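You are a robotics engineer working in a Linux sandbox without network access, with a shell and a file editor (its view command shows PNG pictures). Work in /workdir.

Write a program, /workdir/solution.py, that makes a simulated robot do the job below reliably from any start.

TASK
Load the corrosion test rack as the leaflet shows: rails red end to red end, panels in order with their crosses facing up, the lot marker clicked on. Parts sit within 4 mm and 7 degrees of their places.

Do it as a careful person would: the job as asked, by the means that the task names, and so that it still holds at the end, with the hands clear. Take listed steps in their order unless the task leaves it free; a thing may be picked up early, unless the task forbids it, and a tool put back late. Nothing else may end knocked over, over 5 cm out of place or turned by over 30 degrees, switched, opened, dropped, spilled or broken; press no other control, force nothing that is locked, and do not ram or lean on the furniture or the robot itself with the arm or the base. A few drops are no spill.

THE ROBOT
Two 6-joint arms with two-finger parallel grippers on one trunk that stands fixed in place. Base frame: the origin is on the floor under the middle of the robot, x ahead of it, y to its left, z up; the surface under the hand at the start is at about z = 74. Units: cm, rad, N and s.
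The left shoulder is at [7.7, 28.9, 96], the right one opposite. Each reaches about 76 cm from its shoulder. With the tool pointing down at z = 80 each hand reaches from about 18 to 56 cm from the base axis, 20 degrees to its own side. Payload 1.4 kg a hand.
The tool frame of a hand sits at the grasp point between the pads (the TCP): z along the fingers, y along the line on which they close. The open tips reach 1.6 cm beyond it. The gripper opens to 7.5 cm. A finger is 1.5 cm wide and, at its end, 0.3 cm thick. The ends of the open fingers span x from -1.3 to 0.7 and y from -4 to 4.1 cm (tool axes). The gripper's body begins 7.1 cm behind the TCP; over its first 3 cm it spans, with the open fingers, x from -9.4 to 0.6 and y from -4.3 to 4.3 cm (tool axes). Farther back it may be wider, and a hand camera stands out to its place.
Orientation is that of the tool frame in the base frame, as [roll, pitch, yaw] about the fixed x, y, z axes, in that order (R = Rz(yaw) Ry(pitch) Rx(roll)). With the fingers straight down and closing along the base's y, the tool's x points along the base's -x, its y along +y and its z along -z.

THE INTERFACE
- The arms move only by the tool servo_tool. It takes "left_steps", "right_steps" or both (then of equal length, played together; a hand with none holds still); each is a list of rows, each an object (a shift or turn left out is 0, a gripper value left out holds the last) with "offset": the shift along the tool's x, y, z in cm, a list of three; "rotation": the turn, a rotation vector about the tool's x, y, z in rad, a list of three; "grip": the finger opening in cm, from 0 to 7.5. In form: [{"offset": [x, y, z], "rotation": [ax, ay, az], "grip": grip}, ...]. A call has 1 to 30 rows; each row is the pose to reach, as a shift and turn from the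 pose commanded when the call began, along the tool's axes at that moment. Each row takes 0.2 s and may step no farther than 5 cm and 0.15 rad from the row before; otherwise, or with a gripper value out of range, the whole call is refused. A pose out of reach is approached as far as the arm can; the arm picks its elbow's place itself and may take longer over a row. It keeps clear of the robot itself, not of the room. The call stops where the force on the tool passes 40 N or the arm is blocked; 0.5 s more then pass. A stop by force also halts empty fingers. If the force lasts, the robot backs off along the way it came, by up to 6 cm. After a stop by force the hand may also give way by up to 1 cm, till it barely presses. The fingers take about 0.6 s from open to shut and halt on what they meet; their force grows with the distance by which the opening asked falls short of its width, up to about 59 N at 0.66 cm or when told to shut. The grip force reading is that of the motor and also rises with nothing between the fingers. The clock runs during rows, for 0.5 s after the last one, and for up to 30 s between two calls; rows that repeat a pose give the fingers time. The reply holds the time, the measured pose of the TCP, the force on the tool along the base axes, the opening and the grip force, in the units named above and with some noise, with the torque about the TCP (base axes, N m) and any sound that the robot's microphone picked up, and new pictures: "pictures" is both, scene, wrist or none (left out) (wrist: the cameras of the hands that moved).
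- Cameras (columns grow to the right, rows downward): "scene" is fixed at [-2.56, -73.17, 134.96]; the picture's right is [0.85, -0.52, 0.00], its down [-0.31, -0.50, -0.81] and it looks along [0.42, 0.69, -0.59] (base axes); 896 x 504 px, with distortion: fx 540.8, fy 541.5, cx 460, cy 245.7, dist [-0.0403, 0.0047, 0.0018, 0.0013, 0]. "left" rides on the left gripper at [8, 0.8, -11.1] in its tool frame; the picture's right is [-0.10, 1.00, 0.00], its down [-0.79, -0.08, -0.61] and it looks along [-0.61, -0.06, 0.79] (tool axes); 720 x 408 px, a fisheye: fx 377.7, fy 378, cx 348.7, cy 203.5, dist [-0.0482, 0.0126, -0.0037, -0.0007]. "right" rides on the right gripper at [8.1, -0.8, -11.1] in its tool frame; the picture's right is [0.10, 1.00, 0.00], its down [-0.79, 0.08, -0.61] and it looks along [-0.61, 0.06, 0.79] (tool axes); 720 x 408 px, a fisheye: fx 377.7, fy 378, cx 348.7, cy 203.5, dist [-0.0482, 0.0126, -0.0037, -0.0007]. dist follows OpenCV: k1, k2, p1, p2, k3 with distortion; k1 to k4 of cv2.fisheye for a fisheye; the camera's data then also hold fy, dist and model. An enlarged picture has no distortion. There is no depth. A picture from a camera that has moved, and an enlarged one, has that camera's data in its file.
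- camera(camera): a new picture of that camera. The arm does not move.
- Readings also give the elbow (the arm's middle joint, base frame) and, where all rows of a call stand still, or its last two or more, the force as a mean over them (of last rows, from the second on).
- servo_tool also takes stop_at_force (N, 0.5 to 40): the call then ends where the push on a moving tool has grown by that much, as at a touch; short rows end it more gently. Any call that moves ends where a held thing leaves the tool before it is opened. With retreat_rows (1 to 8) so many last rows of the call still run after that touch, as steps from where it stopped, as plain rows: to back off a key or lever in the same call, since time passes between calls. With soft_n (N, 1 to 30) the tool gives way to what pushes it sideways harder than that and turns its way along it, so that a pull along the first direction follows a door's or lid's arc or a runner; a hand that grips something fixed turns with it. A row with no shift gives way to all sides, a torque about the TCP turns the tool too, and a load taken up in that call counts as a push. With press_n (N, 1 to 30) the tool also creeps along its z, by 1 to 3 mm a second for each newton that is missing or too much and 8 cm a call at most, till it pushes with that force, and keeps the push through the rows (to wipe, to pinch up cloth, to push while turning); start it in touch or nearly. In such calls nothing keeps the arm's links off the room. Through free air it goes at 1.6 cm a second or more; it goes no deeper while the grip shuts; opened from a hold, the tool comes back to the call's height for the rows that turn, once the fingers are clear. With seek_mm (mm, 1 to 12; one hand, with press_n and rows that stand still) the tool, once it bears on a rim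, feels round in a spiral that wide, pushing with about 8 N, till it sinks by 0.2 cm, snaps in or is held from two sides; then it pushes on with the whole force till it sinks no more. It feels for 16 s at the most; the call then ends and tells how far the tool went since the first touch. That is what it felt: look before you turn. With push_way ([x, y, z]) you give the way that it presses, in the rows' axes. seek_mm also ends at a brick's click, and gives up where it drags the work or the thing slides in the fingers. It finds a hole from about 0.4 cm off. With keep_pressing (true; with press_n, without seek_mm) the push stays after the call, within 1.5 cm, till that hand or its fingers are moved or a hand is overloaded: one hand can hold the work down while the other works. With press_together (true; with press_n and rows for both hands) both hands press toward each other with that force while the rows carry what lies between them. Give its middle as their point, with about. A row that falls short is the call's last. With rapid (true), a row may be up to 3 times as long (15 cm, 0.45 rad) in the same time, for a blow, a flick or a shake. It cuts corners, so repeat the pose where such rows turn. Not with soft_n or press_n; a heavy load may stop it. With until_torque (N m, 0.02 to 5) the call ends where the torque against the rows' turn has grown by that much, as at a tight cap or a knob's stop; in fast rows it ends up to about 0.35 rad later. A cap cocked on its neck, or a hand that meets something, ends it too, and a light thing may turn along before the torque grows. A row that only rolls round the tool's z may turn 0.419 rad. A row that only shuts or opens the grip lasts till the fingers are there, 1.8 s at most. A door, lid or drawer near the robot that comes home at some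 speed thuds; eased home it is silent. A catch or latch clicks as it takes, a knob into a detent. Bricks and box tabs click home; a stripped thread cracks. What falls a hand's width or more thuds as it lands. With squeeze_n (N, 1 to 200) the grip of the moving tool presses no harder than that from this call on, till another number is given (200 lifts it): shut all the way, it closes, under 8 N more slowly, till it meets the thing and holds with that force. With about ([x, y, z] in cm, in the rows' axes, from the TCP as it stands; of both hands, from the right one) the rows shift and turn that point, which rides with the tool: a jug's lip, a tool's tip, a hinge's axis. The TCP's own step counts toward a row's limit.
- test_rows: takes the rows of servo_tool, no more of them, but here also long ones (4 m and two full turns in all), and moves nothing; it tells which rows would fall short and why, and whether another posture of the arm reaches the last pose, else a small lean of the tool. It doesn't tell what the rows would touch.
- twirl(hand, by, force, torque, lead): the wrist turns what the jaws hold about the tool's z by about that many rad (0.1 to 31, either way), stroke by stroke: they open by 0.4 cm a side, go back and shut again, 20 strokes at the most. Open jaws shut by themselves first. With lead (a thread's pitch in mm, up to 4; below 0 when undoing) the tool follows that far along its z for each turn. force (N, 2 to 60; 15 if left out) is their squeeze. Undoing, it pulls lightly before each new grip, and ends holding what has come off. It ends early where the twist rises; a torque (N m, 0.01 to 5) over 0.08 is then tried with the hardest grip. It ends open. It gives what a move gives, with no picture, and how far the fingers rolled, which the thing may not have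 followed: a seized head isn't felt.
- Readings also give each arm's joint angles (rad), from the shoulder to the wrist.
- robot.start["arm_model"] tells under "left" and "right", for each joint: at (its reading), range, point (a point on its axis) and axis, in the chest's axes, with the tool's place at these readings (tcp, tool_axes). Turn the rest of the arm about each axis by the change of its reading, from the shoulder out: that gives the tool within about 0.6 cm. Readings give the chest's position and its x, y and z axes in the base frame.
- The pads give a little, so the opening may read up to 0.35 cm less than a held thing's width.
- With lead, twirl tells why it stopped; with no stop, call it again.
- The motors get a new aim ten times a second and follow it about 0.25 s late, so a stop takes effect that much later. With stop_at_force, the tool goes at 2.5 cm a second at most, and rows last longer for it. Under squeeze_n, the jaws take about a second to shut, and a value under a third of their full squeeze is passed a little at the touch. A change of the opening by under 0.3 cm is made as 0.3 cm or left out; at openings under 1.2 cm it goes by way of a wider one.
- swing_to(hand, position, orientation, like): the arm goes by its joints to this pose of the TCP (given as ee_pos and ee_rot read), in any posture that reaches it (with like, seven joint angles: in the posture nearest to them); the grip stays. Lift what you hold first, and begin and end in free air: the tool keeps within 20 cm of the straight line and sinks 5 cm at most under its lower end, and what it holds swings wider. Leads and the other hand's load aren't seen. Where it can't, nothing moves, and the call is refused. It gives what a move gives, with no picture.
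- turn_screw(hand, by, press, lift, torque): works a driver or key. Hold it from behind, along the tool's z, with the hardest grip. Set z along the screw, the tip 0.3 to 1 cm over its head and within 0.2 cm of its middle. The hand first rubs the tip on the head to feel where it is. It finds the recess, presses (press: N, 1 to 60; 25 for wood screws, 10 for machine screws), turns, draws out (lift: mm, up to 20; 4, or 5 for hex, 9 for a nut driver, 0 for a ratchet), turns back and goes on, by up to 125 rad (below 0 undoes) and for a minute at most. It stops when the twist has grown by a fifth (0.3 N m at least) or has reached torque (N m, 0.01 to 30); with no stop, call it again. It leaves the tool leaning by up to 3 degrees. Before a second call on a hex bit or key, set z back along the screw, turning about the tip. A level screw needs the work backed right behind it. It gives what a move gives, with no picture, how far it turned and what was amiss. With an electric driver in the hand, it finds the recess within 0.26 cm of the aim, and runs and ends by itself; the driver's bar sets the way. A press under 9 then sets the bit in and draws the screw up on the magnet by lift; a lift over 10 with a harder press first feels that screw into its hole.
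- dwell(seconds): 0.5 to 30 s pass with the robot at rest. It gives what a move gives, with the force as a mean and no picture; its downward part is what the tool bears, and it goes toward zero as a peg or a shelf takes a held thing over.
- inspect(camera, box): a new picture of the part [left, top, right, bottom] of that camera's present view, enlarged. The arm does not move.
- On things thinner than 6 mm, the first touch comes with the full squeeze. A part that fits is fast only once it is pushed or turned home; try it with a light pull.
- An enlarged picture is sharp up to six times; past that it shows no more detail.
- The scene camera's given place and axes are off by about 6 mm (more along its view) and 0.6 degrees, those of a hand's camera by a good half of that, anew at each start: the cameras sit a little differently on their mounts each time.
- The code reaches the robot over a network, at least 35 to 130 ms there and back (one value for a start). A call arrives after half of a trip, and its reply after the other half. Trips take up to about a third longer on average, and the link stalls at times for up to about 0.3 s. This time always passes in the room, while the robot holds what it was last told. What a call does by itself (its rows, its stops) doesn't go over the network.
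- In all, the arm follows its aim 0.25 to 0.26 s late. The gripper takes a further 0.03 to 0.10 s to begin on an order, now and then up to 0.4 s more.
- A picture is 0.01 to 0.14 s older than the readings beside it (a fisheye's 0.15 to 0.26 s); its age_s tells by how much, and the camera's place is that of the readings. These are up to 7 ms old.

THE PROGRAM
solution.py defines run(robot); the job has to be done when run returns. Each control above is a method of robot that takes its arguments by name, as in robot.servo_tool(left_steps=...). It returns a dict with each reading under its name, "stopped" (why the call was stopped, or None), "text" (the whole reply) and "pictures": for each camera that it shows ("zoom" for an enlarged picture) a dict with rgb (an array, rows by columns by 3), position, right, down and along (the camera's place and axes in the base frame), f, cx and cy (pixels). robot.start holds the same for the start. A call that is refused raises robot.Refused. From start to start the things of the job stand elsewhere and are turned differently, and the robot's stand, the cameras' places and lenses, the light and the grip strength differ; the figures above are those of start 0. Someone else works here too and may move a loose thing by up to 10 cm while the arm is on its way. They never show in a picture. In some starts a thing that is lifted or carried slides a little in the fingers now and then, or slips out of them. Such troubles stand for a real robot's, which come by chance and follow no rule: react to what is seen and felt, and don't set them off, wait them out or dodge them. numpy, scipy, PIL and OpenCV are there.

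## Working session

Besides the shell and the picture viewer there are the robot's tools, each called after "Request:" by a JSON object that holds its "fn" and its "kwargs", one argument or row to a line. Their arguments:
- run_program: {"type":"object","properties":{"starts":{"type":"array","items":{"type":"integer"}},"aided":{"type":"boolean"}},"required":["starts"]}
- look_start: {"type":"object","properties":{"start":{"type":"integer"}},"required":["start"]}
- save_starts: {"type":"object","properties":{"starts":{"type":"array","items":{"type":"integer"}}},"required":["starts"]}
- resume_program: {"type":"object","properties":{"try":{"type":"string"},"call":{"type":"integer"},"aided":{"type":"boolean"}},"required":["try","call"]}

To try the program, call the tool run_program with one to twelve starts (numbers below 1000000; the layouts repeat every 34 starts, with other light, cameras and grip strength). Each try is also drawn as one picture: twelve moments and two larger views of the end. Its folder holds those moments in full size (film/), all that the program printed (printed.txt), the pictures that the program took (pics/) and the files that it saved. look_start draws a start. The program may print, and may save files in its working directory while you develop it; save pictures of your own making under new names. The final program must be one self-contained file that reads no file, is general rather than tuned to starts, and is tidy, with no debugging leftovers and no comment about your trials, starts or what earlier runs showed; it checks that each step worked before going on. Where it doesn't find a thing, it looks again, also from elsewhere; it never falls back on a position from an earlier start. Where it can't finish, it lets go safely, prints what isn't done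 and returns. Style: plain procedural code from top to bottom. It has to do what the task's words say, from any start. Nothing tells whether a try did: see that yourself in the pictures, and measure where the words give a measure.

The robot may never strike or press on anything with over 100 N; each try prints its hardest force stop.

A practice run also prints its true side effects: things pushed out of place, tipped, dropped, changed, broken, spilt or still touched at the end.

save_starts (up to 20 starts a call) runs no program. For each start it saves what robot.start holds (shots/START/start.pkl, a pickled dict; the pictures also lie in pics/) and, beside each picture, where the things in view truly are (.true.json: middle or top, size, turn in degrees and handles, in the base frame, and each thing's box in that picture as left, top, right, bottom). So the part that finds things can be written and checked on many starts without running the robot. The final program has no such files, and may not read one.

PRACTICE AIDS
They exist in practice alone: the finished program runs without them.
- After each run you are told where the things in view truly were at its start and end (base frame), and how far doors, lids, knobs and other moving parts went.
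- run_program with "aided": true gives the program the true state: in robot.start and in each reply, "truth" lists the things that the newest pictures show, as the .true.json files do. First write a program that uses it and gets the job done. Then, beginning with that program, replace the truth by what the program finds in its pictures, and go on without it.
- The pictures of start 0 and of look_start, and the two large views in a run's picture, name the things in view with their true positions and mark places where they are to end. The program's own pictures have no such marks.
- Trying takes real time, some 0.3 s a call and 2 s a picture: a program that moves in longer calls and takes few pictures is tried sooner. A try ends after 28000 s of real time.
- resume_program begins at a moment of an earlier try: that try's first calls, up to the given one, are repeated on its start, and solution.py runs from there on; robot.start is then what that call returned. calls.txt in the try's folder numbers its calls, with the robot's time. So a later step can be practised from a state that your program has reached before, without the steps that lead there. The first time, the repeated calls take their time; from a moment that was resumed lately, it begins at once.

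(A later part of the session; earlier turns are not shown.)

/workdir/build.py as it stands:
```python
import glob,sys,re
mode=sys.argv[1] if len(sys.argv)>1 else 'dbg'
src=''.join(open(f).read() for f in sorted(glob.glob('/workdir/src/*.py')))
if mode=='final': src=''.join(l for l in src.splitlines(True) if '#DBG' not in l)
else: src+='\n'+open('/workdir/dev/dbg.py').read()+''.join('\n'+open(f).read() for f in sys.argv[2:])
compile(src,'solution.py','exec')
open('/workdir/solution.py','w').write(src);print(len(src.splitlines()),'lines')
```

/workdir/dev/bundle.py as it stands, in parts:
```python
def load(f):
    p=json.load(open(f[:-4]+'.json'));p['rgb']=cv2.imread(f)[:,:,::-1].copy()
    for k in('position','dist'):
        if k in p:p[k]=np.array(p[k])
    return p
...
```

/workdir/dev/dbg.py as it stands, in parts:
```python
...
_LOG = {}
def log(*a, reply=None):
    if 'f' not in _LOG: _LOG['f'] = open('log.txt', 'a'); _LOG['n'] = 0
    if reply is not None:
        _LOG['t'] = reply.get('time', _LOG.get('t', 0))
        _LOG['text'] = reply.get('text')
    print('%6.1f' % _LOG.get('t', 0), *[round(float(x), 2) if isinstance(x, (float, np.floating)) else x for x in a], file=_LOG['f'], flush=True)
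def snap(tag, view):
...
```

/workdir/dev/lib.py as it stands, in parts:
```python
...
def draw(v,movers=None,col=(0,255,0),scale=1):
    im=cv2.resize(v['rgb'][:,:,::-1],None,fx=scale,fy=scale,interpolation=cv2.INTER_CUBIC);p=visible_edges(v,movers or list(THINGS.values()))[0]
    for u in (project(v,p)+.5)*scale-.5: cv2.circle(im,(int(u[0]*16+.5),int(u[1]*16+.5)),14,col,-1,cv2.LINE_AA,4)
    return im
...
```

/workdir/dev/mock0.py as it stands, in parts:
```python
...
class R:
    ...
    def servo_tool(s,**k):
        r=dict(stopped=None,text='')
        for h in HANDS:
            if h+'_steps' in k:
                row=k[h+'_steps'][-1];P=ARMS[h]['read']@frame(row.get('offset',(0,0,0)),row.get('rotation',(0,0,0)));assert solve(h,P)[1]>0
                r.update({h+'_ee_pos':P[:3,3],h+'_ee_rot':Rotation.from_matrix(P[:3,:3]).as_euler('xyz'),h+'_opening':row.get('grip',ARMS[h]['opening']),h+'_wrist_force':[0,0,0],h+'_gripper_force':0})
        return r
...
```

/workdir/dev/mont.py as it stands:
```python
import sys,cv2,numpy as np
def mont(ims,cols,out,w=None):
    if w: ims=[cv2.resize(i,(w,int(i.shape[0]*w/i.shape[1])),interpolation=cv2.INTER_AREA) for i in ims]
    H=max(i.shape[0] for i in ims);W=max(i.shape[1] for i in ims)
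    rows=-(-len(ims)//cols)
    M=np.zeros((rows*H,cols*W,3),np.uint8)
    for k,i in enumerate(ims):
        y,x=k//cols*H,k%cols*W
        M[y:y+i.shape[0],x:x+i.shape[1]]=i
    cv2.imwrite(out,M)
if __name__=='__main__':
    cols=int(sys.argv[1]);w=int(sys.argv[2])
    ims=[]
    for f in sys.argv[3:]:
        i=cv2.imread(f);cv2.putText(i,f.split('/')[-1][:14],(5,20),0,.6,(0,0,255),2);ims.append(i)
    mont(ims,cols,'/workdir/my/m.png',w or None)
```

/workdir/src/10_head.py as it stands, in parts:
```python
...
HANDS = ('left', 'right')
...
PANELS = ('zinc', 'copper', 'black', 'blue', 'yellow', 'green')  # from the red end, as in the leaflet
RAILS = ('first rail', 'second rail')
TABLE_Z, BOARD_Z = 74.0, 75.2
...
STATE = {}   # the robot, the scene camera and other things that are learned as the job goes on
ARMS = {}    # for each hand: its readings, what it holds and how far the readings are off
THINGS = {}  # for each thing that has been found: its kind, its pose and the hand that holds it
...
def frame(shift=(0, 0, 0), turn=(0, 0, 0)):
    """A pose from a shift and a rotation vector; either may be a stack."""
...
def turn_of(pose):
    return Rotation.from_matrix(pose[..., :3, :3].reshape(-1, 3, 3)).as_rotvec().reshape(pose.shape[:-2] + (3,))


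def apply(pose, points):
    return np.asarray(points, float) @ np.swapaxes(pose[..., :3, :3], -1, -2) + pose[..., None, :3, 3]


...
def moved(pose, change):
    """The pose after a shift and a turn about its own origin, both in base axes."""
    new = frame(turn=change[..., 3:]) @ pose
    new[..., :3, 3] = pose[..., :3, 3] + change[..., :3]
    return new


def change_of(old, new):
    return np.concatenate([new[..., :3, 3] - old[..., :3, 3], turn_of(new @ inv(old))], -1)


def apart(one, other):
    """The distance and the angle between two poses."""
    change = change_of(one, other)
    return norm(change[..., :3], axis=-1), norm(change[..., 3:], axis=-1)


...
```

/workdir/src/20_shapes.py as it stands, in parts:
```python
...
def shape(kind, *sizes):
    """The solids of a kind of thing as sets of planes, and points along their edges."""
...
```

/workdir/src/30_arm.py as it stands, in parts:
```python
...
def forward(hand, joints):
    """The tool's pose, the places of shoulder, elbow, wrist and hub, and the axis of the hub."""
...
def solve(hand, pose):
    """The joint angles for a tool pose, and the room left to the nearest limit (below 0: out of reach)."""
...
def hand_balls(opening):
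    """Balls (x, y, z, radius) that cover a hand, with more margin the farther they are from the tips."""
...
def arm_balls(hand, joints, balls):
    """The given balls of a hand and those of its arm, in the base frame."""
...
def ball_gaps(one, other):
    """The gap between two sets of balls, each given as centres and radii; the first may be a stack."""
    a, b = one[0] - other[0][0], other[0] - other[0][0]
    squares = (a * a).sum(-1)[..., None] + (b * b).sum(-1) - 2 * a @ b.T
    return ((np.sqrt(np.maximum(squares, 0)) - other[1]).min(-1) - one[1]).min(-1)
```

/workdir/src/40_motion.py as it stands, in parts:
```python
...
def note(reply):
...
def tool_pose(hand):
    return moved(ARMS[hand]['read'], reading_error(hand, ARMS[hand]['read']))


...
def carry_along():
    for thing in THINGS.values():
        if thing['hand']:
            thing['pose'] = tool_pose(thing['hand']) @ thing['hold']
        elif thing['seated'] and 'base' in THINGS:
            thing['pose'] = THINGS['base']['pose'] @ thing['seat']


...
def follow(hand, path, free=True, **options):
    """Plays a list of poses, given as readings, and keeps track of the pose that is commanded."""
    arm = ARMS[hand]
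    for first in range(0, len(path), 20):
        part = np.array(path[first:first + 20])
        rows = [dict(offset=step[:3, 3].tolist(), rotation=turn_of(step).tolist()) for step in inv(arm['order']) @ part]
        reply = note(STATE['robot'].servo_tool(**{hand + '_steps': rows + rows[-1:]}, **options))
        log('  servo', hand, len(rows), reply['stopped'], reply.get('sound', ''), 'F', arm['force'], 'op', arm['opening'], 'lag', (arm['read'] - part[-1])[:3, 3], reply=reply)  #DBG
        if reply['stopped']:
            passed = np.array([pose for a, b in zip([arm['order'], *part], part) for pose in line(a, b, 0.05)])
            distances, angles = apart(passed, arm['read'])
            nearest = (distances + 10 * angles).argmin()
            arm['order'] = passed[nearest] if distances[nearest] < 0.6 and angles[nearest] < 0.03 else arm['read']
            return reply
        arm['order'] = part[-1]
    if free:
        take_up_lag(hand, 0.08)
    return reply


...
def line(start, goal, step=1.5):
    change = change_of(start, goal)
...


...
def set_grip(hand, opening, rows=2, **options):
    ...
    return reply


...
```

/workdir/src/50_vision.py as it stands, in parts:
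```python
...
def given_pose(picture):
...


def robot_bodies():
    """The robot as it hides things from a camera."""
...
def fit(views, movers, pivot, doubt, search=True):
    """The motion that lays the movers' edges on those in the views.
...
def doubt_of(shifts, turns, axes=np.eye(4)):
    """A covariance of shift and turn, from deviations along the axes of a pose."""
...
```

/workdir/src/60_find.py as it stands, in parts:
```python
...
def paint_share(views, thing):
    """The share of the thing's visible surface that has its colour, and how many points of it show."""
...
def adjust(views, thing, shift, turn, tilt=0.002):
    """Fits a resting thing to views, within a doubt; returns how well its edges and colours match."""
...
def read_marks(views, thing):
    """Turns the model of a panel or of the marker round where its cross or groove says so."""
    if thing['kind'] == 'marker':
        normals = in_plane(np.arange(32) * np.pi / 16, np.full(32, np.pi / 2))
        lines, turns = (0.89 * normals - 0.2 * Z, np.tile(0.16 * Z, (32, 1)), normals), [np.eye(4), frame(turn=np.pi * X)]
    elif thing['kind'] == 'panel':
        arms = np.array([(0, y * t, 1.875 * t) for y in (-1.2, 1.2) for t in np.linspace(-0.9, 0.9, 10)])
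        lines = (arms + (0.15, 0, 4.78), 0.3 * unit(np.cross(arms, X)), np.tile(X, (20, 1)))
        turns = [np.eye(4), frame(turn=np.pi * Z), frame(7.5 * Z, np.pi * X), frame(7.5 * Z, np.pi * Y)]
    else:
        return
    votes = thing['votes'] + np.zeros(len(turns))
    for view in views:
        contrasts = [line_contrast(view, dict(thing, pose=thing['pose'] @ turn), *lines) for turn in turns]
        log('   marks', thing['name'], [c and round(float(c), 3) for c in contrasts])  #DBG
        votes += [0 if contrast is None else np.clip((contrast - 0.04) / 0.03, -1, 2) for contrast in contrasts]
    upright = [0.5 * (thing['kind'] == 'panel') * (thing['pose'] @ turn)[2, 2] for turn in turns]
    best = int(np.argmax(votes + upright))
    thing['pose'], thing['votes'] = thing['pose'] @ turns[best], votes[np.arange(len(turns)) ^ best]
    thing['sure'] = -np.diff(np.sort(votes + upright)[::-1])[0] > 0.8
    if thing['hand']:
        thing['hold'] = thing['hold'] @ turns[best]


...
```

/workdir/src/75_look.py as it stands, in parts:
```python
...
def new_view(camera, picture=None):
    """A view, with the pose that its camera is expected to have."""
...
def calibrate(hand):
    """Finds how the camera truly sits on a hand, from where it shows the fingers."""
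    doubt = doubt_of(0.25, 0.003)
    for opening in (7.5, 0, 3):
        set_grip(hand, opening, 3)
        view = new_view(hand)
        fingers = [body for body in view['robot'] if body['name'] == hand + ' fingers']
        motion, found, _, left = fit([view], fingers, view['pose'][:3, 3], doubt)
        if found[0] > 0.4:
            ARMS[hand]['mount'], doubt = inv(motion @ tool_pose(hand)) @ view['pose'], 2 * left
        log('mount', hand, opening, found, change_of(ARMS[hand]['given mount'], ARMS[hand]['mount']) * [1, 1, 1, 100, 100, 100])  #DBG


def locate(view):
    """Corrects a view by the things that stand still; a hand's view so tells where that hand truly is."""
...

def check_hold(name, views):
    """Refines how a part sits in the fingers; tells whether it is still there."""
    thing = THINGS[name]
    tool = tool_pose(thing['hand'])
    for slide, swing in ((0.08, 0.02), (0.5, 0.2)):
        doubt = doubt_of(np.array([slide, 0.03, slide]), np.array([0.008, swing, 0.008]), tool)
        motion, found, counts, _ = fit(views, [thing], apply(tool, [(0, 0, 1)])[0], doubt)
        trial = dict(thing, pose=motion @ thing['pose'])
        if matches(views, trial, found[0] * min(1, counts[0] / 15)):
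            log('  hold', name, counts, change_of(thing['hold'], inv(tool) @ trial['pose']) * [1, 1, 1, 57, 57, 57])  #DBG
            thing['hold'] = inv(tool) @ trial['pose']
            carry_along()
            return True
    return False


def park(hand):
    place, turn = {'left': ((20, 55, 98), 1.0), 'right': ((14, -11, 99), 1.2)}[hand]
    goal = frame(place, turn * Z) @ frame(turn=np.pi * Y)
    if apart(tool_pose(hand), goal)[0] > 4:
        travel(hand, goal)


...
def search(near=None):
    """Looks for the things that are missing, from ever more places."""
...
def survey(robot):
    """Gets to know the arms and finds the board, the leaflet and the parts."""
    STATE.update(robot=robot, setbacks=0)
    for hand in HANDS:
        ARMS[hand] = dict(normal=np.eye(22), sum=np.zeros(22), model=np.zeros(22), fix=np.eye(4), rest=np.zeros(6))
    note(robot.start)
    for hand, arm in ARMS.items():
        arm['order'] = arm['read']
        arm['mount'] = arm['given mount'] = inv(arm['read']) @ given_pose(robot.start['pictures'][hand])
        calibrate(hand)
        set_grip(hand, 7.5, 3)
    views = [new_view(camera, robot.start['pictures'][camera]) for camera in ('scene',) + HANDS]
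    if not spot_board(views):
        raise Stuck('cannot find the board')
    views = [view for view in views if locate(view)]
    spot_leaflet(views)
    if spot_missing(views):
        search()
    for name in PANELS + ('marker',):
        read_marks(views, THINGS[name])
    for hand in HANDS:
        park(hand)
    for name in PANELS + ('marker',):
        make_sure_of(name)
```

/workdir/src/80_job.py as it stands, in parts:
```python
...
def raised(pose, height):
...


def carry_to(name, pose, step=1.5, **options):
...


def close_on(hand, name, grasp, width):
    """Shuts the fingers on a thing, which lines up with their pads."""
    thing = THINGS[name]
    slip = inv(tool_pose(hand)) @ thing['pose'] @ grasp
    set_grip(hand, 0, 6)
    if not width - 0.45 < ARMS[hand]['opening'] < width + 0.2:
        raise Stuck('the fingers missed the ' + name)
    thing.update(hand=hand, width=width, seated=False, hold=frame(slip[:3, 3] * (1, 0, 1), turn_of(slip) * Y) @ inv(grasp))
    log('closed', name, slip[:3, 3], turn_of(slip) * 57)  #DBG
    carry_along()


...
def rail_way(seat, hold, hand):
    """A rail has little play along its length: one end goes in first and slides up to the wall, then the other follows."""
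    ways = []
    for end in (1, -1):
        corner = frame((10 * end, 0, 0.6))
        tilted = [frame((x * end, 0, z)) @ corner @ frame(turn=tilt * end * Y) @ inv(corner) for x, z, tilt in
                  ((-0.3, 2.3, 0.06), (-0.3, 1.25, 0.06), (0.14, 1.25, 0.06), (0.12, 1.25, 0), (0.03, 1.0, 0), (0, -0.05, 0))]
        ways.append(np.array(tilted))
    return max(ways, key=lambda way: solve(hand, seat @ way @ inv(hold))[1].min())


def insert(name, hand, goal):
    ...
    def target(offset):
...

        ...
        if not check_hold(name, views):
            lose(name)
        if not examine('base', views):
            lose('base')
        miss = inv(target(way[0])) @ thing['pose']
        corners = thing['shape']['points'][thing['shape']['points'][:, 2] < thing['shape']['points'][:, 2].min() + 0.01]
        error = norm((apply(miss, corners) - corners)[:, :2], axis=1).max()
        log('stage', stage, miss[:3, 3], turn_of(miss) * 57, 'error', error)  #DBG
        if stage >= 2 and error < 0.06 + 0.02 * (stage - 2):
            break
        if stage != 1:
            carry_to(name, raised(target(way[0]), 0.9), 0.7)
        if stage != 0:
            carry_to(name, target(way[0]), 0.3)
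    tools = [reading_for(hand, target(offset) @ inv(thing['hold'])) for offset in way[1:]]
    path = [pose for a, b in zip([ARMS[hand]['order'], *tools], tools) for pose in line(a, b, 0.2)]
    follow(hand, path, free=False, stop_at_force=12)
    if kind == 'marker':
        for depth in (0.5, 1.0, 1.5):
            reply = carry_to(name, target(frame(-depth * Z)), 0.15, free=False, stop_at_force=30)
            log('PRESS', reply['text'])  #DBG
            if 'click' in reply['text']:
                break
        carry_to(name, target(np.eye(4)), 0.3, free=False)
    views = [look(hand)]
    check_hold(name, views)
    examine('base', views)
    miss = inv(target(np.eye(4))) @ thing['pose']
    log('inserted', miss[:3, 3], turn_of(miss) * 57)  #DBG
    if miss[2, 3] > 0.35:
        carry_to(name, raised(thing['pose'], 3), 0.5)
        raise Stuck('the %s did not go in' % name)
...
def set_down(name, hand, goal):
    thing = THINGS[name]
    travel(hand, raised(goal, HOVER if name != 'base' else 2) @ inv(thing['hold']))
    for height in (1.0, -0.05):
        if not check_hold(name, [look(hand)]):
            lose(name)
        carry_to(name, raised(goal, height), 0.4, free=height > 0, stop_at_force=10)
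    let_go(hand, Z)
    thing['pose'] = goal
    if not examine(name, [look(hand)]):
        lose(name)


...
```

```bash
cd /workdir && awk '$1>=123 && $1<=160' runs/010_start2/log.txt | grep "stage\|inserted\|seat\|SET\|STEP\|servo right [12][0-9]\|hold" | cut -c1-130 | head -30; echo ...;  awk '$1>=160 && $1<=215' runs/010_start2/log.txt | grep "stage\|inserted\|seat\|SET\|STEP\|closed\|hold\|match zinc\|grip" | cut -c1-130; echo ...; awk '$1>=296' runs/010_start2/log.txt | grep "stage\|inserted\|seat\|SET\|STEP\|servo" | cut -c1-130
```

```text
 127.1   servo right 20 stopped in row 17 (right hand): the force on the tool changed by as much as was asked; the commanded pose 
 127.1   hold second rail [96] [ 0.01  0.   -0.   -0.03  0.07 -0.05]
 127.1 inserted [0.43 0.09 1.56] [ 0.34 -1.8   0.28]
 129.7 SETBACK the second rail did not go in
 129.7 STEP second rail place right 0.37 None 
 131.0   hold second rail [99] [ 0.01  0.   -0.01 -0.04  0.08 -0.02]
 131.0 stage 0 [0.18 0.06 2.52] [-0.13  4.39 -0.28] error 0.24
 132.5   hold second rail [103] [ 0.01  0.    0.   -0.03  0.13 -0.04]
 132.5 stage 1 [0.31 0.08 1.06] [-0.02  1.3   0.09] error 0.32
 134.6   hold second rail [104] [ 0.01  0.01  0.   -0.02  0.09 -0.04]
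 134.6 stage 2 [0.24 0.03 0.16] [-0.06  1.26  0.2 ] error 0.25
 137.6   hold second rail [104] [ 0.01  0.    0.   -0.03  0.1  -0.01]
 137.6 stage 3 [0.15 0.11 0.09] [-0.09  1.15  0.13] error 0.2
 140.6   hold second rail [104] [ 0.01  0.   -0.01 -0.03  0.01 -0.01]
 140.6 stage 4 [0.18 0.02 0.08] [0.07 0.87 0.29] error 0.19
 143.6   hold second rail [105] [ 0.01  0.   -0.   -0.04  0.04  0.01]
 143.6 stage 5 [0.16 0.13 0.09] [0.01 0.81 0.32] error 0.24
 151.5   servo right 20 None  F [-0.6  1.4  0.6] op 0.73 lag [-0.07 -0.02  0.01]
 152.7   hold second rail [85] [ 0.01 -0.   -0.01 -0.01 -0.05  0.03]
 152.7 inserted [0.07 0.04 0.14] [-0.05  0.46  0.02]
 157.9 seat check second rail [0.79] [214] [0.04 0.01 0.  ] [-0.01 -0.05 -0.01]
 157.9 STEP zinc pick right 0.39 0.3 [[ 0.    0.5  -0.87]
...
 166.7   match zinc edges 0.76 colours 0.92 38
 169.2   match zinc edges 0.69 colours 0.94 48
 171.2   match zinc edges 0.57 colours 0.94 48
 174.5 grip right 0 None None op 0.24 F [-0.4  0.6  0.3] 50.1
 174.5 closed zinc [ 0.03  0.06 -0.09] [-0.09 -0.21 -0.02]
 177.3   match zinc edges 0.72 colours 0.83 52
 177.3   hold zinc [74] [-0.02 -0.    0.    0.07 -0.14 -0.02]
 177.3 STEP zinc place right 0.12 None 
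 182.2   match zinc edges 0.78 colours 0.62 52
 182.2   hold zinc [72] [-0.01  0.01 -0.02  0.02  0.06  0.09]
 182.2 stage 0 [-0.03 -0.02  3.48] [-0.08  0.24 -0.18] error 0.04
 184.2   match zinc edges 0.8 colours 0.62 52
 184.2   hold zinc [71] [-0.01  0.01 -0.01 -0.04  0.02  0.03]
 184.2 stage 1 [-0.01 -0.06  1.  ] [-0.09  0.3  -0.27] error 0.07
 186.1   match zinc edges 0.81 colours 0.56 52
 186.1   hold zinc [71] [-0.01  0.01 -0.   -0.09  0.03  0.06]
 186.1 stage 2 [0.11 0.08 0.09] [-0.02  0.29 -0.39] error 0.15
 189.3   match zinc edges 0.8 colours 0.62 52
 189.3   hold zinc [71] [-0.01  0.    0.   -0.05 -0.    0.01]
 189.3 stage 3 [ 0.11 -0.01 -0.02] [-0.11  0.28 -0.35] error 0.13
 192.3   match zinc edges 0.82 colours 0.62 52
 192.3   hold zinc [71] [-0.01 -0.    0.    0.01 -0.03 -0.02]
 192.3 stage 4 [-0.02 -0.11 -0.18] [-0.15  0.33  0.14] error 0.11
 195.3   match zinc edges 0.81 colours 0.62 52
 195.3   hold zinc [71] [-0.    0.    0.   -0.    0.    0.01]
 195.3 stage 5 [ 0.   -0.09 -0.09] [-0.15  0.25  0.15] error 0.09
 198.7   match zinc edges 0.76 colours 0.62 50
 198.7   hold zinc [67] [-0.01 -0.01  0.    0.06 -0.02 -0.06]
 198.7 inserted [ 0.01 -0.03 -0.06] [-0.01  0.1  -0.  ]
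 200.7 grip right 1.2 None None op 1.23 F [-0.4  0.3  0.9] 0.1
 203.9 seat check zinc [0.68] [71] [-0.05 -0.01 -0.02] [ 0.52 -1.88 -0.55]
 203.9 STEP copper pick right 0.63 0.3 [[ 0.    0.5  -0.87]
 205.6 grip right 2.1 None None op 2.13 F [-0.1 -1.6 -0.4] 0.1
...
 297.1   servo left 1 None  F [ 0.1 -0.9  0.8] op 2.13 lag [-0.12  0.11 -0.02]
 301.9   servo left 10 None  F [-0.1 -1.  -2.3] op 0.24 lag [-0.19  0.19 -0.29]
 301.9 STEP blue place left 0.33 None 
 307.5   servo left 20 None  F [-1.3  2.  -0.9] op 0.24 lag [-0.18 -0.03 -0.17]
 308.7   servo left 4 None  F [-6.6  9.7 -2.3] op 0.24 lag [0.04 0.55 1.24]
 308.7 stage 0 [-0.74 -0.01  4.02] [ 0.53  4.45 -0.81] error 0.78
 310.6   servo left 3 None  F [ 3.4 -4.3 -0.2] op 0.24 lag [0.04 0.64 0.94]
 310.6 stage 1 [-0.1  -0.07  1.9 ] [-0.29  0.89 -1.15] error 0.17
 312.8   servo left 4 None  F [ 1.8 -2.6 -0.4] op 0.24 lag [0.01 0.58 0.92]
 312.8 stage 2 [-0.22 -0.02  1.05] [-0.61  0.54 -1.12] error 0.27
 314.3   servo left 2 None  F [ 3.  -3.4 -1.2] op 0.24 lag [-0.03  0.4   0.72]
 315.9   servo left 4 None  F [-0.4  1.   0.7] op 0.24 lag [-0.04  0.45  0.92]
 315.9 stage 3 [-0.1   0.07  1.08] [-0.5   0.21 -0.85] error 0.15
 317.5   servo left 2 None  F [-0.2  0.6 -2.5] op 0.24 lag [0.11 0.37 0.55]
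 318.9   servo left 4 None  F [-3.1  4.5 -1.2] op 0.24 lag [-0.03  0.55  1.04]
 318.9 stage 4 [-0.17 -0.01  1.18] [-0.63  0.22 -0.68] error 0.19
 320.5   servo left 2 None  F [ 7.3 -9.3  0.2] op 0.24 lag [-0.07  0.4   0.83]
 321.9   servo left 4 None  F [-4.2  4.9 -1.6] op 0.24 lag [0.04 0.53 1.18]
 321.9 stage 5 [-0.04  0.07  1.3 ] [-0.28  0.15 -0.55] error 0.09
 323.3   servo left 12 None  F [-2.6  5.  -1.7] op 0.24 lag [0.09 1.38 3.21]
 323.3 inserted [-0.03  0.05  3.41] [-0.39  0.14 -0.54]
 327.3   servo left 14 None  F [ 0.4 -3.  -2. ] op 0.24 lag [0.12 1.32 2.97]
 327.3 SETBACK the blue did not go in
 327.3 STEP blue place left 0.23 None 
 328.5   servo left 2 None  F [ 1.  -2.3 -0.8] op 0.24 lag [0.01 1.48 2.94]
 328.5 SETBACK the left hand stopped on its way: None
 328.5 STEP blue place left 0.23 None 
 329.7   servo left 2 None  F [-2.8  4.8 -1.8] op 0.24 lag [0.01 1.23 2.78]
 329.7 SETBACK the left hand stopped on its way: None
 329.7 STEP blue place left 0.23 None 
 331.0   servo left 2 None  F [ 1.1 -1.  -0.4] op 0.24 lag [0.07 1.11 2.46]
 331.0 SETBACK the left hand stopped on its way: None
```

```bash
cd /workdir && tail -22 runs/010_start2/calls.txt | cut -c1-200; grep "127.1   servo" runs/010_start2/log.txt | cut -c1-600; cat > dev/ld.py <<'E'
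exec(open('/workdir/dev/lib.py').read())
def load_snap(run,n):
    d=pickle.load(open(glob.glob(f'/workdir/runs/{run}*/s{n:03d}.pkl')[0],'rb'))
    ARMS.clear();ARMS.update(d['arms']);THINGS.clear();STATE['setbacks']=0
    for k,t in d['things'].items():THINGS[k]=dict(t,shape=shape(t['kind']))
    v=d['view'];v['rgb']=cv2.imdecode(d['png'],1);v.update(smooth=cv2.GaussianBlur(v['rgb'].astype(np.float32),(0,0),.7),maps={},robot=robot_bodies())
    return v
E
ls runs/010_start2/*.pkl | tail -1; python3 - <<'E'
exec(open('/workdir/dev/ld.py').read())
v=load_snap('010',len(glob.glob('/workdir/runs/010*/*.pkl')))
for h in HANDS: print(h,solve(h,ARMS[h]['read']),solve(h,ARMS[h]['order']),forward(h,solve(h,ARMS[h]['read'])[0])[1][:4])
B={h:arm_balls(h,solve(h,ARMS[h]['read'])[0],hand_balls(1)) for h in HANDS}
print(ball_gaps(B['left'],B['right']))
E
```

```text
209 307.5 s servo_tool
210 308.7 s servo_tool
211 308.8 s camera
212 310.6 s servo_tool
213 310.7 s camera
214 312.8 s servo_tool
215 312.8 s camera
216 314.3 s servo_tool
217 315.9 s servo_tool
218 316.0 s camera
219 317.5 s servo_tool
220 318.9 s servo_tool
221 319.0 s camera
222 320.5 s servo_tool
223 321.9 s servo_tool
224 322.0 s camera
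225 323.3 s servo_tool
226 323.4 s camera
227 327.3 s servo_tool
228 328.5 s servo_tool
229 329.7 s servo_tool
230 331.0 s servo_tool
 127.1   servo right 20 stopped in row 17 (right hand): the force on the tool changed by as much as was asked; the commanded pose now lies on the row's line, as far along as the tool got  F [1.7 2.3 1.5] op 0.73 lag [-0.01 -0.15  1.43]
runs/010_start2/s078.pkl
left (array([0.92, 0.87, 1.05, 0.59, 1.73, 0.94]), np.float64(0.41342964109421276)) (array([0.93, 0.95, 1.04, 0.52, 1.74, 0.97]), np.float64(0.4084377008235194)) (array([ 7.22, 28.41, 96.  ]), array([ 19.53,  12.34, 112.94]), array([ 34.79,  -7.55, 110.19]), array([ 37.46, -11.04, 104.25]))
right (array([ 1.17, -0.09,  1.87,  1.36,  1.56, -0.03]), np.float64(0.17666937413874417)) (array([ 1.17, -0.09,  1.87,  1.35,  1.56, -0.03]), np.float64(0.1881323921678144)) (array([  6.78, -28.16,  96.  ]), array([  5.81, -30.46, 122.28]), array([ 15.64,  -7.25, 123.21]), array([ 15.67,  -7.19, 115.82]))
2.390915
```

```bash
cd /workdir && rm -f my/m.png; python3 - <<'E'
exec(open('/workdir/dev/ld.py').read())
ims=[]
for n in (19,20,26):
    v=load_snap('010',n);t=THINGS['second rail']
    a=draw(v,[t],scale=3);b=cv2.resize(v['rgb'][:,:,::-1],None,fx=3,fy=3,interpolation=cv2.INTER_CUBIC)
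    ims+=[a[0:1224,900:1200],b[0:1224,900:1200]]
cv2.imwrite('my/m.png',np.hstack(ims)[:900])
E
```

```text
(no output)
```

View /workdir/my/m.png

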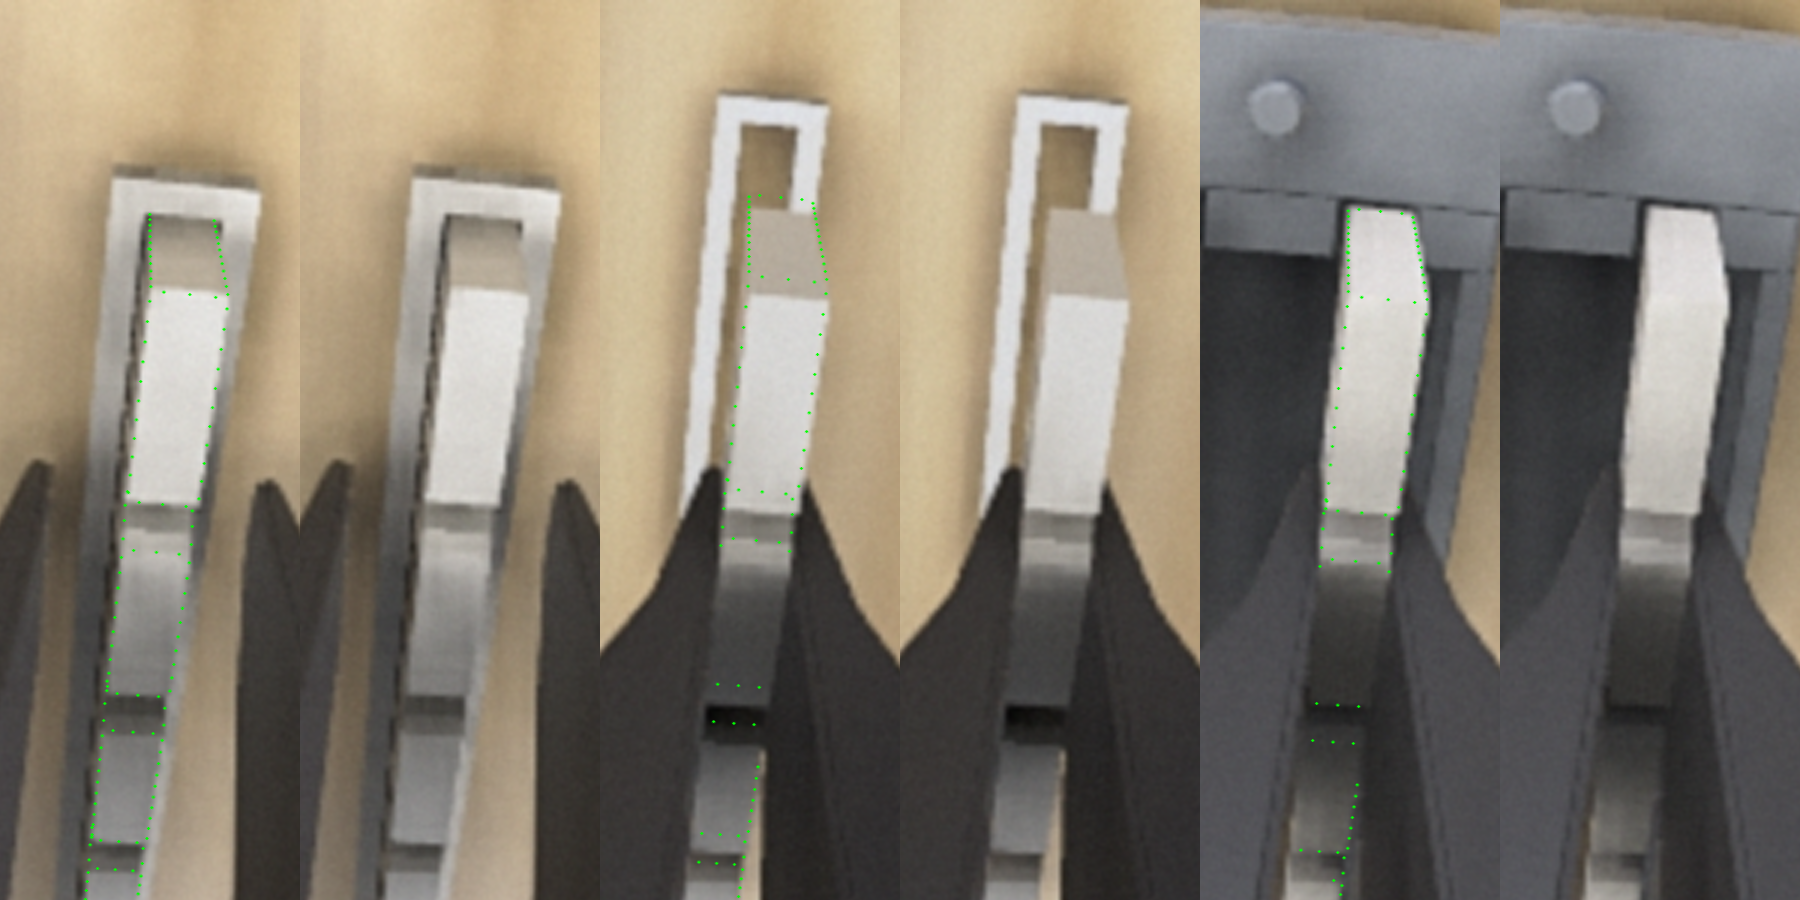

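```bash
cd /workdir && python3 - <<'E'
exec(open('/workdir/dev/ld.py').read())
for n in (7,8,18,19,20,21,26):
    v=load_snap('010',n);t=THINGS['second rail' if n>10 else 'first rail'];a=ARMS['right']
    print(n,change_of(a['order'],a['read'])/.92*[1,1,1,57,57,57],'in tool',(inv(tool_pose('right'))@t['pose']@frame((6.01,0,1.95)))[:3,3],turn_of(inv(tool_pose('right'))@t['pose']@frame(turn=np.pi*X))*57)
print(open(sorted(glob.glob('runs/010*/pics/*right.json'))[5]).read())
E
sed -n '/snap 19 /,/snap 20 /p' runs/010_start2/log.txt
```

```text
7 [ 0.17 -0.26  0.12 -0.01 -0.09 -0.18] in tool [-0.2   0.13  0.79] [-0.05 -0.03 -0.12]
8 [ 0.1  -0.1  -0.03 -0.01  0.02  0.14] in tool [-0.08  0.    0.73] [-0.   -0.04 -0.  ]
18 [-0.03  0.25  0.22  0.29 -0.23  0.3 ] in tool [-0.24  0.04  3.39] [ 0.26 -0.22  0.34]
19 [ 0.04  0.24  0.14  0.23 -0.25  0.2 ] in tool [-0.25  0.01  0.82] [ 0.21 -0.17  0.27]
20 [ 0.09  0.22 -0.15  0.02 -0.11  0.13] in tool [-0.09  0.    0.82] [-0.   -0.22  0.  ]
21 [ 0.11 -0.24 -0.04  0.11  0.18 -0.11] in tool [-0.13  0.    0.78] [ 0.06 -0.08 -0.03]
26 [ 0.08 -0.09  0.1   0.18 -0.    0.16] in tool [-0.2   0.    0.58] [0.07 0.06 0.02]
{"position": [33.76, -33.16, 94.64], "right": [-0.9941, -0.1086, -0.0042], "down": [-0.0892, 0.7933, 0.6023], "along": [-0.0621, 0.5991, -0.7983], "f": 377.7, "cx": 348.7, "cy": 203.5, "fy": 378.0, "dist": [-0.0482, 0.0126, -0.0037, -0.0007], "model": "fisheye", "age_s": 0.177}
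  95.6  snap 19 look right cpu 21.14
  95.6   match second rail edges 0.71 colours 0.88 49
  95.6   examine second rail [-0.01  0.    0.01 -0.   -0.01 -0.04]
  97.0   servo right 1 None  F [-4.6 -0.4  0.5] op 2.64 lag [-0.    0.08  0.11]
  99.0 grip right 0 None None op 0.73 F [4.  1.5 0.4] 49.6
  99.0 closed second rail [-0.08  0.    0.11] [ 0.19 -0.22  0.2 ]
 101.8   servo right 10 None  F [-1.  -0.5 -1.4] op 0.73 lag [-0.06  0.1  -0.16]
 101.8  locate right 0.77 [-0.   -0.02 -0.05 -0.01 -0.   -0.1 ]
 101.8  snap 20 look right cpu 21.43
```

```bash
cd /workdir && cat > dev/ed.py <<'E'
def sub(f,a,b):
    f='/workdir/src/'+[n for n in __import__('os').listdir('/workdir/src') if n.startswith(f)][0]
    s=open(f).read();assert s.count(a)==1,(f,s.count(a),a);open(f,'w').write(s.replace(a,b))
def func(f,name,new):
    import re
    f='/workdir/src/'+[n for n in __import__('os').listdir('/workdir/src') if n.startswith(f)][0]
    s=open(f).read();m=re.search(r'^def %s\(.*?(?=^\S|\Z)'%name,s[:0]+s,re.S|re.M)
    a=m.start();m2=re.search(r'^\S',s[a+4:][s[a+4:].index('\n'):],re.M)
    b=a+4+s[a+4:].index('\n')+m2.start() if m2 else len(s)
    open(f,'w').write(s[:a]+(new.strip('\n')+('\n\n\n' if m2 else '\n') if new else '')+s[b:])
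E
python3 - <<'E'
exec(open('/workdir/dev/ed.py').read())
func('40','follow','''
def follow(hand, path, share=0.1, **options):
    """Plays a list of poses, given as readings, and keeps track of the pose that is commanded.

    The given share of the arm's lag at the end is made up for in the moves that follow."""
    arm = ARMS[hand]
    for first in range(0, len(path), 28):
        part = np.array(path[first:first + 28])
        rows = [dict(offset=step[:3, 3].tolist(), rotation=turn_of(step).tolist()) for step in inv(arm['order']) @ part]
        reply = note(STATE['robot'].servo_tool(**{hand + '_steps': rows + rows[-1:]}, **options))
        log('  servo', hand, len(rows), reply.get('sound', ''), 'F', arm['force'], 'op', arm['opening'], 'lag', change_of(part[-1], arm['read']) * [1, 1, 1, 57, 57, 57], reply=reply)  #DBG
        if reply['stopped']:
            passed = np.array([pose for a, b in zip([arm['order'], *part], part) for pose in line(a, b, 0.05)])
            distances, angles = apart(passed, arm['read'])
            nearest = (distances + 10 * angles).argmin()
            arm['order'] = passed[nearest] if distances[nearest] < 0.6 and angles[nearest] < 0.03 else arm['read']
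            return reply
        arm['order'] = part[-1]
    arm['order'] = moved(arm['order'], share * change_of(arm['order'], arm['read']))
    return reply
''')
func('40','take_up_lag','')
func('75','examine','''
def better_of(views, fits):
    """Of a narrow and a wide fit, each a share of edges and a thing, the one to believe; None if neither holds."""
    edges, thing = fits[int(fits[1][0] > fits[0][0] + 0.06)]
    colours, count = paint_share(views, thing)
    log('  match', thing['name'], 'edges', fits[0][0], fits[1][0], 'colours', colours, count)  #DBG
    return thing if edges > 0.48 and (colours > 0.45 or count < 12) else None


def examine(name, views):
    """Refines the pose of a thing at rest; tells whether it is still about there."""
    thing = THINGS[name]
    reach = {'marker': 1.5, 'panel': 4}.get(thing['kind'], 10)
    trials = [(dict(thing), 0.12, 0.003), (dict(thing), 0.5, 0.03)]
    best = better_of(views, [(adjust(views, trial, shift, shift / reach, tilt), trial) for trial, shift, tilt in trials])
    if best:
        log('  examine', name, change_of(thing['pose'], best['pose']) * [1, 1, 1, 57, 57, 57])  #DBG
        thing['pose'] = best['pose']
        carry_along()
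    return bool(best)


def between_pads(hold, grasp):
    """The nearest hold that the pads allow: a part can only slide and swing between them."""
    slip = hold @ grasp
    return frame(slip[:3, 3] * (1, 0, 1), turn_of(slip) * Y) @ inv(grasp)
''')
func('75','matches','')
func('75','check_hold','''
def check_hold(name, views):
    """Refines how a part sits in the fingers; tells whether it is still there."""
    thing, fits = THINGS[name], []
    tool = tool_pose(thing['hand'])
    start = dict(thing, pose=tool @ between_pads(thing['hold'], thing['grasp']))
    for slide, swing in ((0.06, 0.01), (0.5, 0.15)):
        doubt = doubt_of(np.array([slide, 0.03, slide]), np.array([0.005, swing, 0.005]), tool)
        motion, found, counts, _ = fit(views, [start], apply(tool, [(0, 0, 1)])[0], doubt)
        fits.append((found[0] * min(1, counts[0] / 15), dict(start, pose=motion @ start['pose'])))
    best = better_of(views, fits)
    if best:
        thing['hold'] = inv(tool) @ best['pose']
        log('  hold', name, counts, change_of(np.eye(4), thing['hold'] @ thing['grasp']) * [1, 1, 1, 57, 57, 57])  #DBG
        carry_along()
    return bool(best)
''')
sub('75',"'right': ((14, -11, 99), 1.2)","'right': ((-7, -53, 99), -2.1)")
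sub('75',"""given_pose(robot.start['pictures'][hand])
        calibrate(hand)
        set_grip(hand, 7.5, 3)
    views = [new_view(camera, robot.start['pictures'][camera]) for camera in ('scene',) + HANDS]
""","""given_pose(robot.start['pictures'][hand])
    views = [new_view('scene', robot.start['pictures']['scene'])] + [calibrate(hand) for hand in HANDS]
""")
sub('75',"        arm['order'] = arm['read']\n","")
sub('75',"for opening in (7.5, 0, 3):","for opening in (2, 4.5, 7.5):")
sub('75',"""ARMS[hand]['mount']) * [1, 1, 1, 100, 100, 100])  #DBG
""","""ARMS[hand]['mount']) * [1, 1, 1, 100, 100, 100])  #DBG
    ARMS[hand]['order'] = ARMS[hand]['read']
    return dict(view, pose=tool_pose(hand) @ ARMS[hand]['mount'])
""")
sub('60',"        thing['hold'] = thing['hold'] @ turns[best]","        thing['hold'], thing['grasp'] = thing['hold'] @ turns[best], inv(turns[best]) @ thing['grasp']")
sub('80',"""    slip = inv(tool_pose(hand)) @ thing['pose'] @ grasp
""","""    hold = between_pads(inv(tool_pose(hand)) @ thing['pose'], grasp)
    log('closing', name, change_of(np.eye(4), inv(tool_pose(hand)) @ thing['pose'] @ grasp) * [1, 1, 1, 57, 57, 57])  #DBG
""")
sub('80',"""hold=frame(slip[:3, 3] * (1, 0, 1), turn_of(slip) * Y) @ inv(grasp))
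    log('closed', name, slip[:3, 3], turn_of(slip) * 57)  #DBG
""","""grasp=grasp, hold=hold)
""")
sub('80',"((-0.3, 2.3, 0.06), (-0.3, 1.25, 0.06), (0.14, 1.25, 0.06), (0.12, 1.25, 0), (0.03, 1.0, 0), (0, -0.05, 0))",
 "((-0.3, 2.25, 0.06), (-0.3, 1.25, 0.06), (0.3, 1.25, 0.06), (0.3, 1.25, 0.06), (0.25, 1.25, 0), (0.2, 1.0, 0), (0.03, 0.7, 0), (0, -0.05, 0))")
sub('80',"""        if stage >= 2 and error < 0.06 + 0.02 * (stage - 2):
            break
        if stage != 1:
            carry_to(name, raised(target(way[0]), 0.9), 0.7)
        if stage != 0:
            carry_to(name, target(way[0]), 0.3)
""","""        if stage >= 2 and error < 0.07 + 0.02 * (stage - 2):
            break
        for height in ((1.2,), (0.7, 0.35, 0), (0.7, 0.35, 0))[min(stage, 2)]:
            carry_to(name, raised(target(way[0]), height), 0.7, share=0.4)
""")
sub('80',"follow(hand, path, free=False,","follow(hand, path, share=0,")
sub('80',"0.15, free=False,","0.15, share=0,")
sub('80',"0.3, free=False)","0.3, share=0)")
sub('80',"free=height > 0,","share=0.2 * (height > 0),")
E
python3 - <<'E'
s=open('/workdir/dev/dbg.py').read()
s=s.replace("        _LOG['text'] = reply.get('text')\n","""        extra = [l for l in reply.get('text', '').split('\\n') if l.split(':')[0].replace('left_', '').replace('right_', '') not in ('time', 'ee_pos', 'ee_rot', 'wrist_force', 'wrist_torque', 'opening', 'gripper_force', 'joint angles', 'elbow', 'chest position', 'chest axes', 'mean force', '')]
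        if extra: a = a + ('TEXT', ' | '.join(extra)[:400])
""")
open('/workdir/dev/dbg.py','w').write(s)
E
python3 build.py dbg
```

```text
1784 lines
```

Request:
{"fn": "run_program", "kwargs": {
  "starts": [2]
}}

```text
start 2: the program ran to its end; ended at 473 s after 333 calls; force stops 0; side effects: corrosion green is still touched; picture: runs/011_start2/film.png
truly, at the start (base frame, cm): panel rack base middle [42.2, -19.2, 77.4], turned -89.0 degrees; slotted rail middle [32.7, -19.3, 76.7], turned -89.0 degrees; slotted rail middle [51.7, -19.2, 76.7], turned 91.0 degrees; zinc plated test panel middle [43.5, -46.2, 78.9], turned -179.0 degrees; copper plated test panel middle [50.0, -0.2, 78.9], turned 1.0 degrees; black oxide test panel middle [50.4, -38.2, 78.9], turned -179.0 degrees; blue painted test panel middle [43.0, 7.8, 78.9], turned -179.0 degrees; yellow painted test panel middle [36.4, -38.3, 78.9], turned 1.0 degrees; green painted test panel middle [36.0, -0.3, 78.9], turned -179.0 degrees; lot marker middle [28.5, -39.3, 76.1], turned 97.0 degrees; corrosion test kit board middle [40.2, -19.3, 75.3], turned -89.0 degrees; yellow banana plug middle [50.2, 32.0, 74.6], turned -90.0 degrees; yellow banana plug middle [50.2, 28.0, 74.6], turned -90.0 degrees; red banana plug middle [50.2, 23.5, 74.6], turned -90.0 degrees; red banana plug middle [50.2, 19.5, 74.6], turned -90.0 degrees; leaflet middle [71.0, -10.9, 87.3], turned -85.0 degrees
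truly, at the end (base frame, cm): panel rack base middle [42.3, -19.3, 77.4], turned -89.0 degrees; slotted rail middle [43.8, -19.3, 78.2], turned -89.0 degrees; slotted rail middle [40.8, -19.4, 78.2], turned -89.0 degrees; zinc plated test panel middle [42.1, -11.1, 81.5], turned -89.0 degrees; copper plated test panel middle [42.1, -14.0, 81.5], turned -89.0 degrees; black oxide test panel middle [42.4, -16.9, 81.5], turned -89.0 degrees; blue painted test panel middle [42.2, -19.8, 81.5], turned -89.0 degrees; yellow painted test panel middle [42.5, -22.7, 81.5], turned -89.0 degrees; green painted test panel middle [41.2, -23.5, 85.9], turned -90.0 degrees; lot marker middle [28.3, -39.5, 76.1], turned -136.0 degrees; corrosion test kit board middle [40.2, -19.3, 75.3], turned -89.0 degrees; leaflet middle [71.0, -10.9, 87.3], turned -85.0 degrees; black banana plug middle [50.2, -57.5, 74.6], turned -90.0 degrees; black banana plug middle [50.2, -61.5, 74.6], turned -90.0 degrees
setback blue the blue did not go in
setback green the green did not go in
setback green the green did not go in
setback green the green did not go in
setback green the green did not go in
Not done: green the green did not go in
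```

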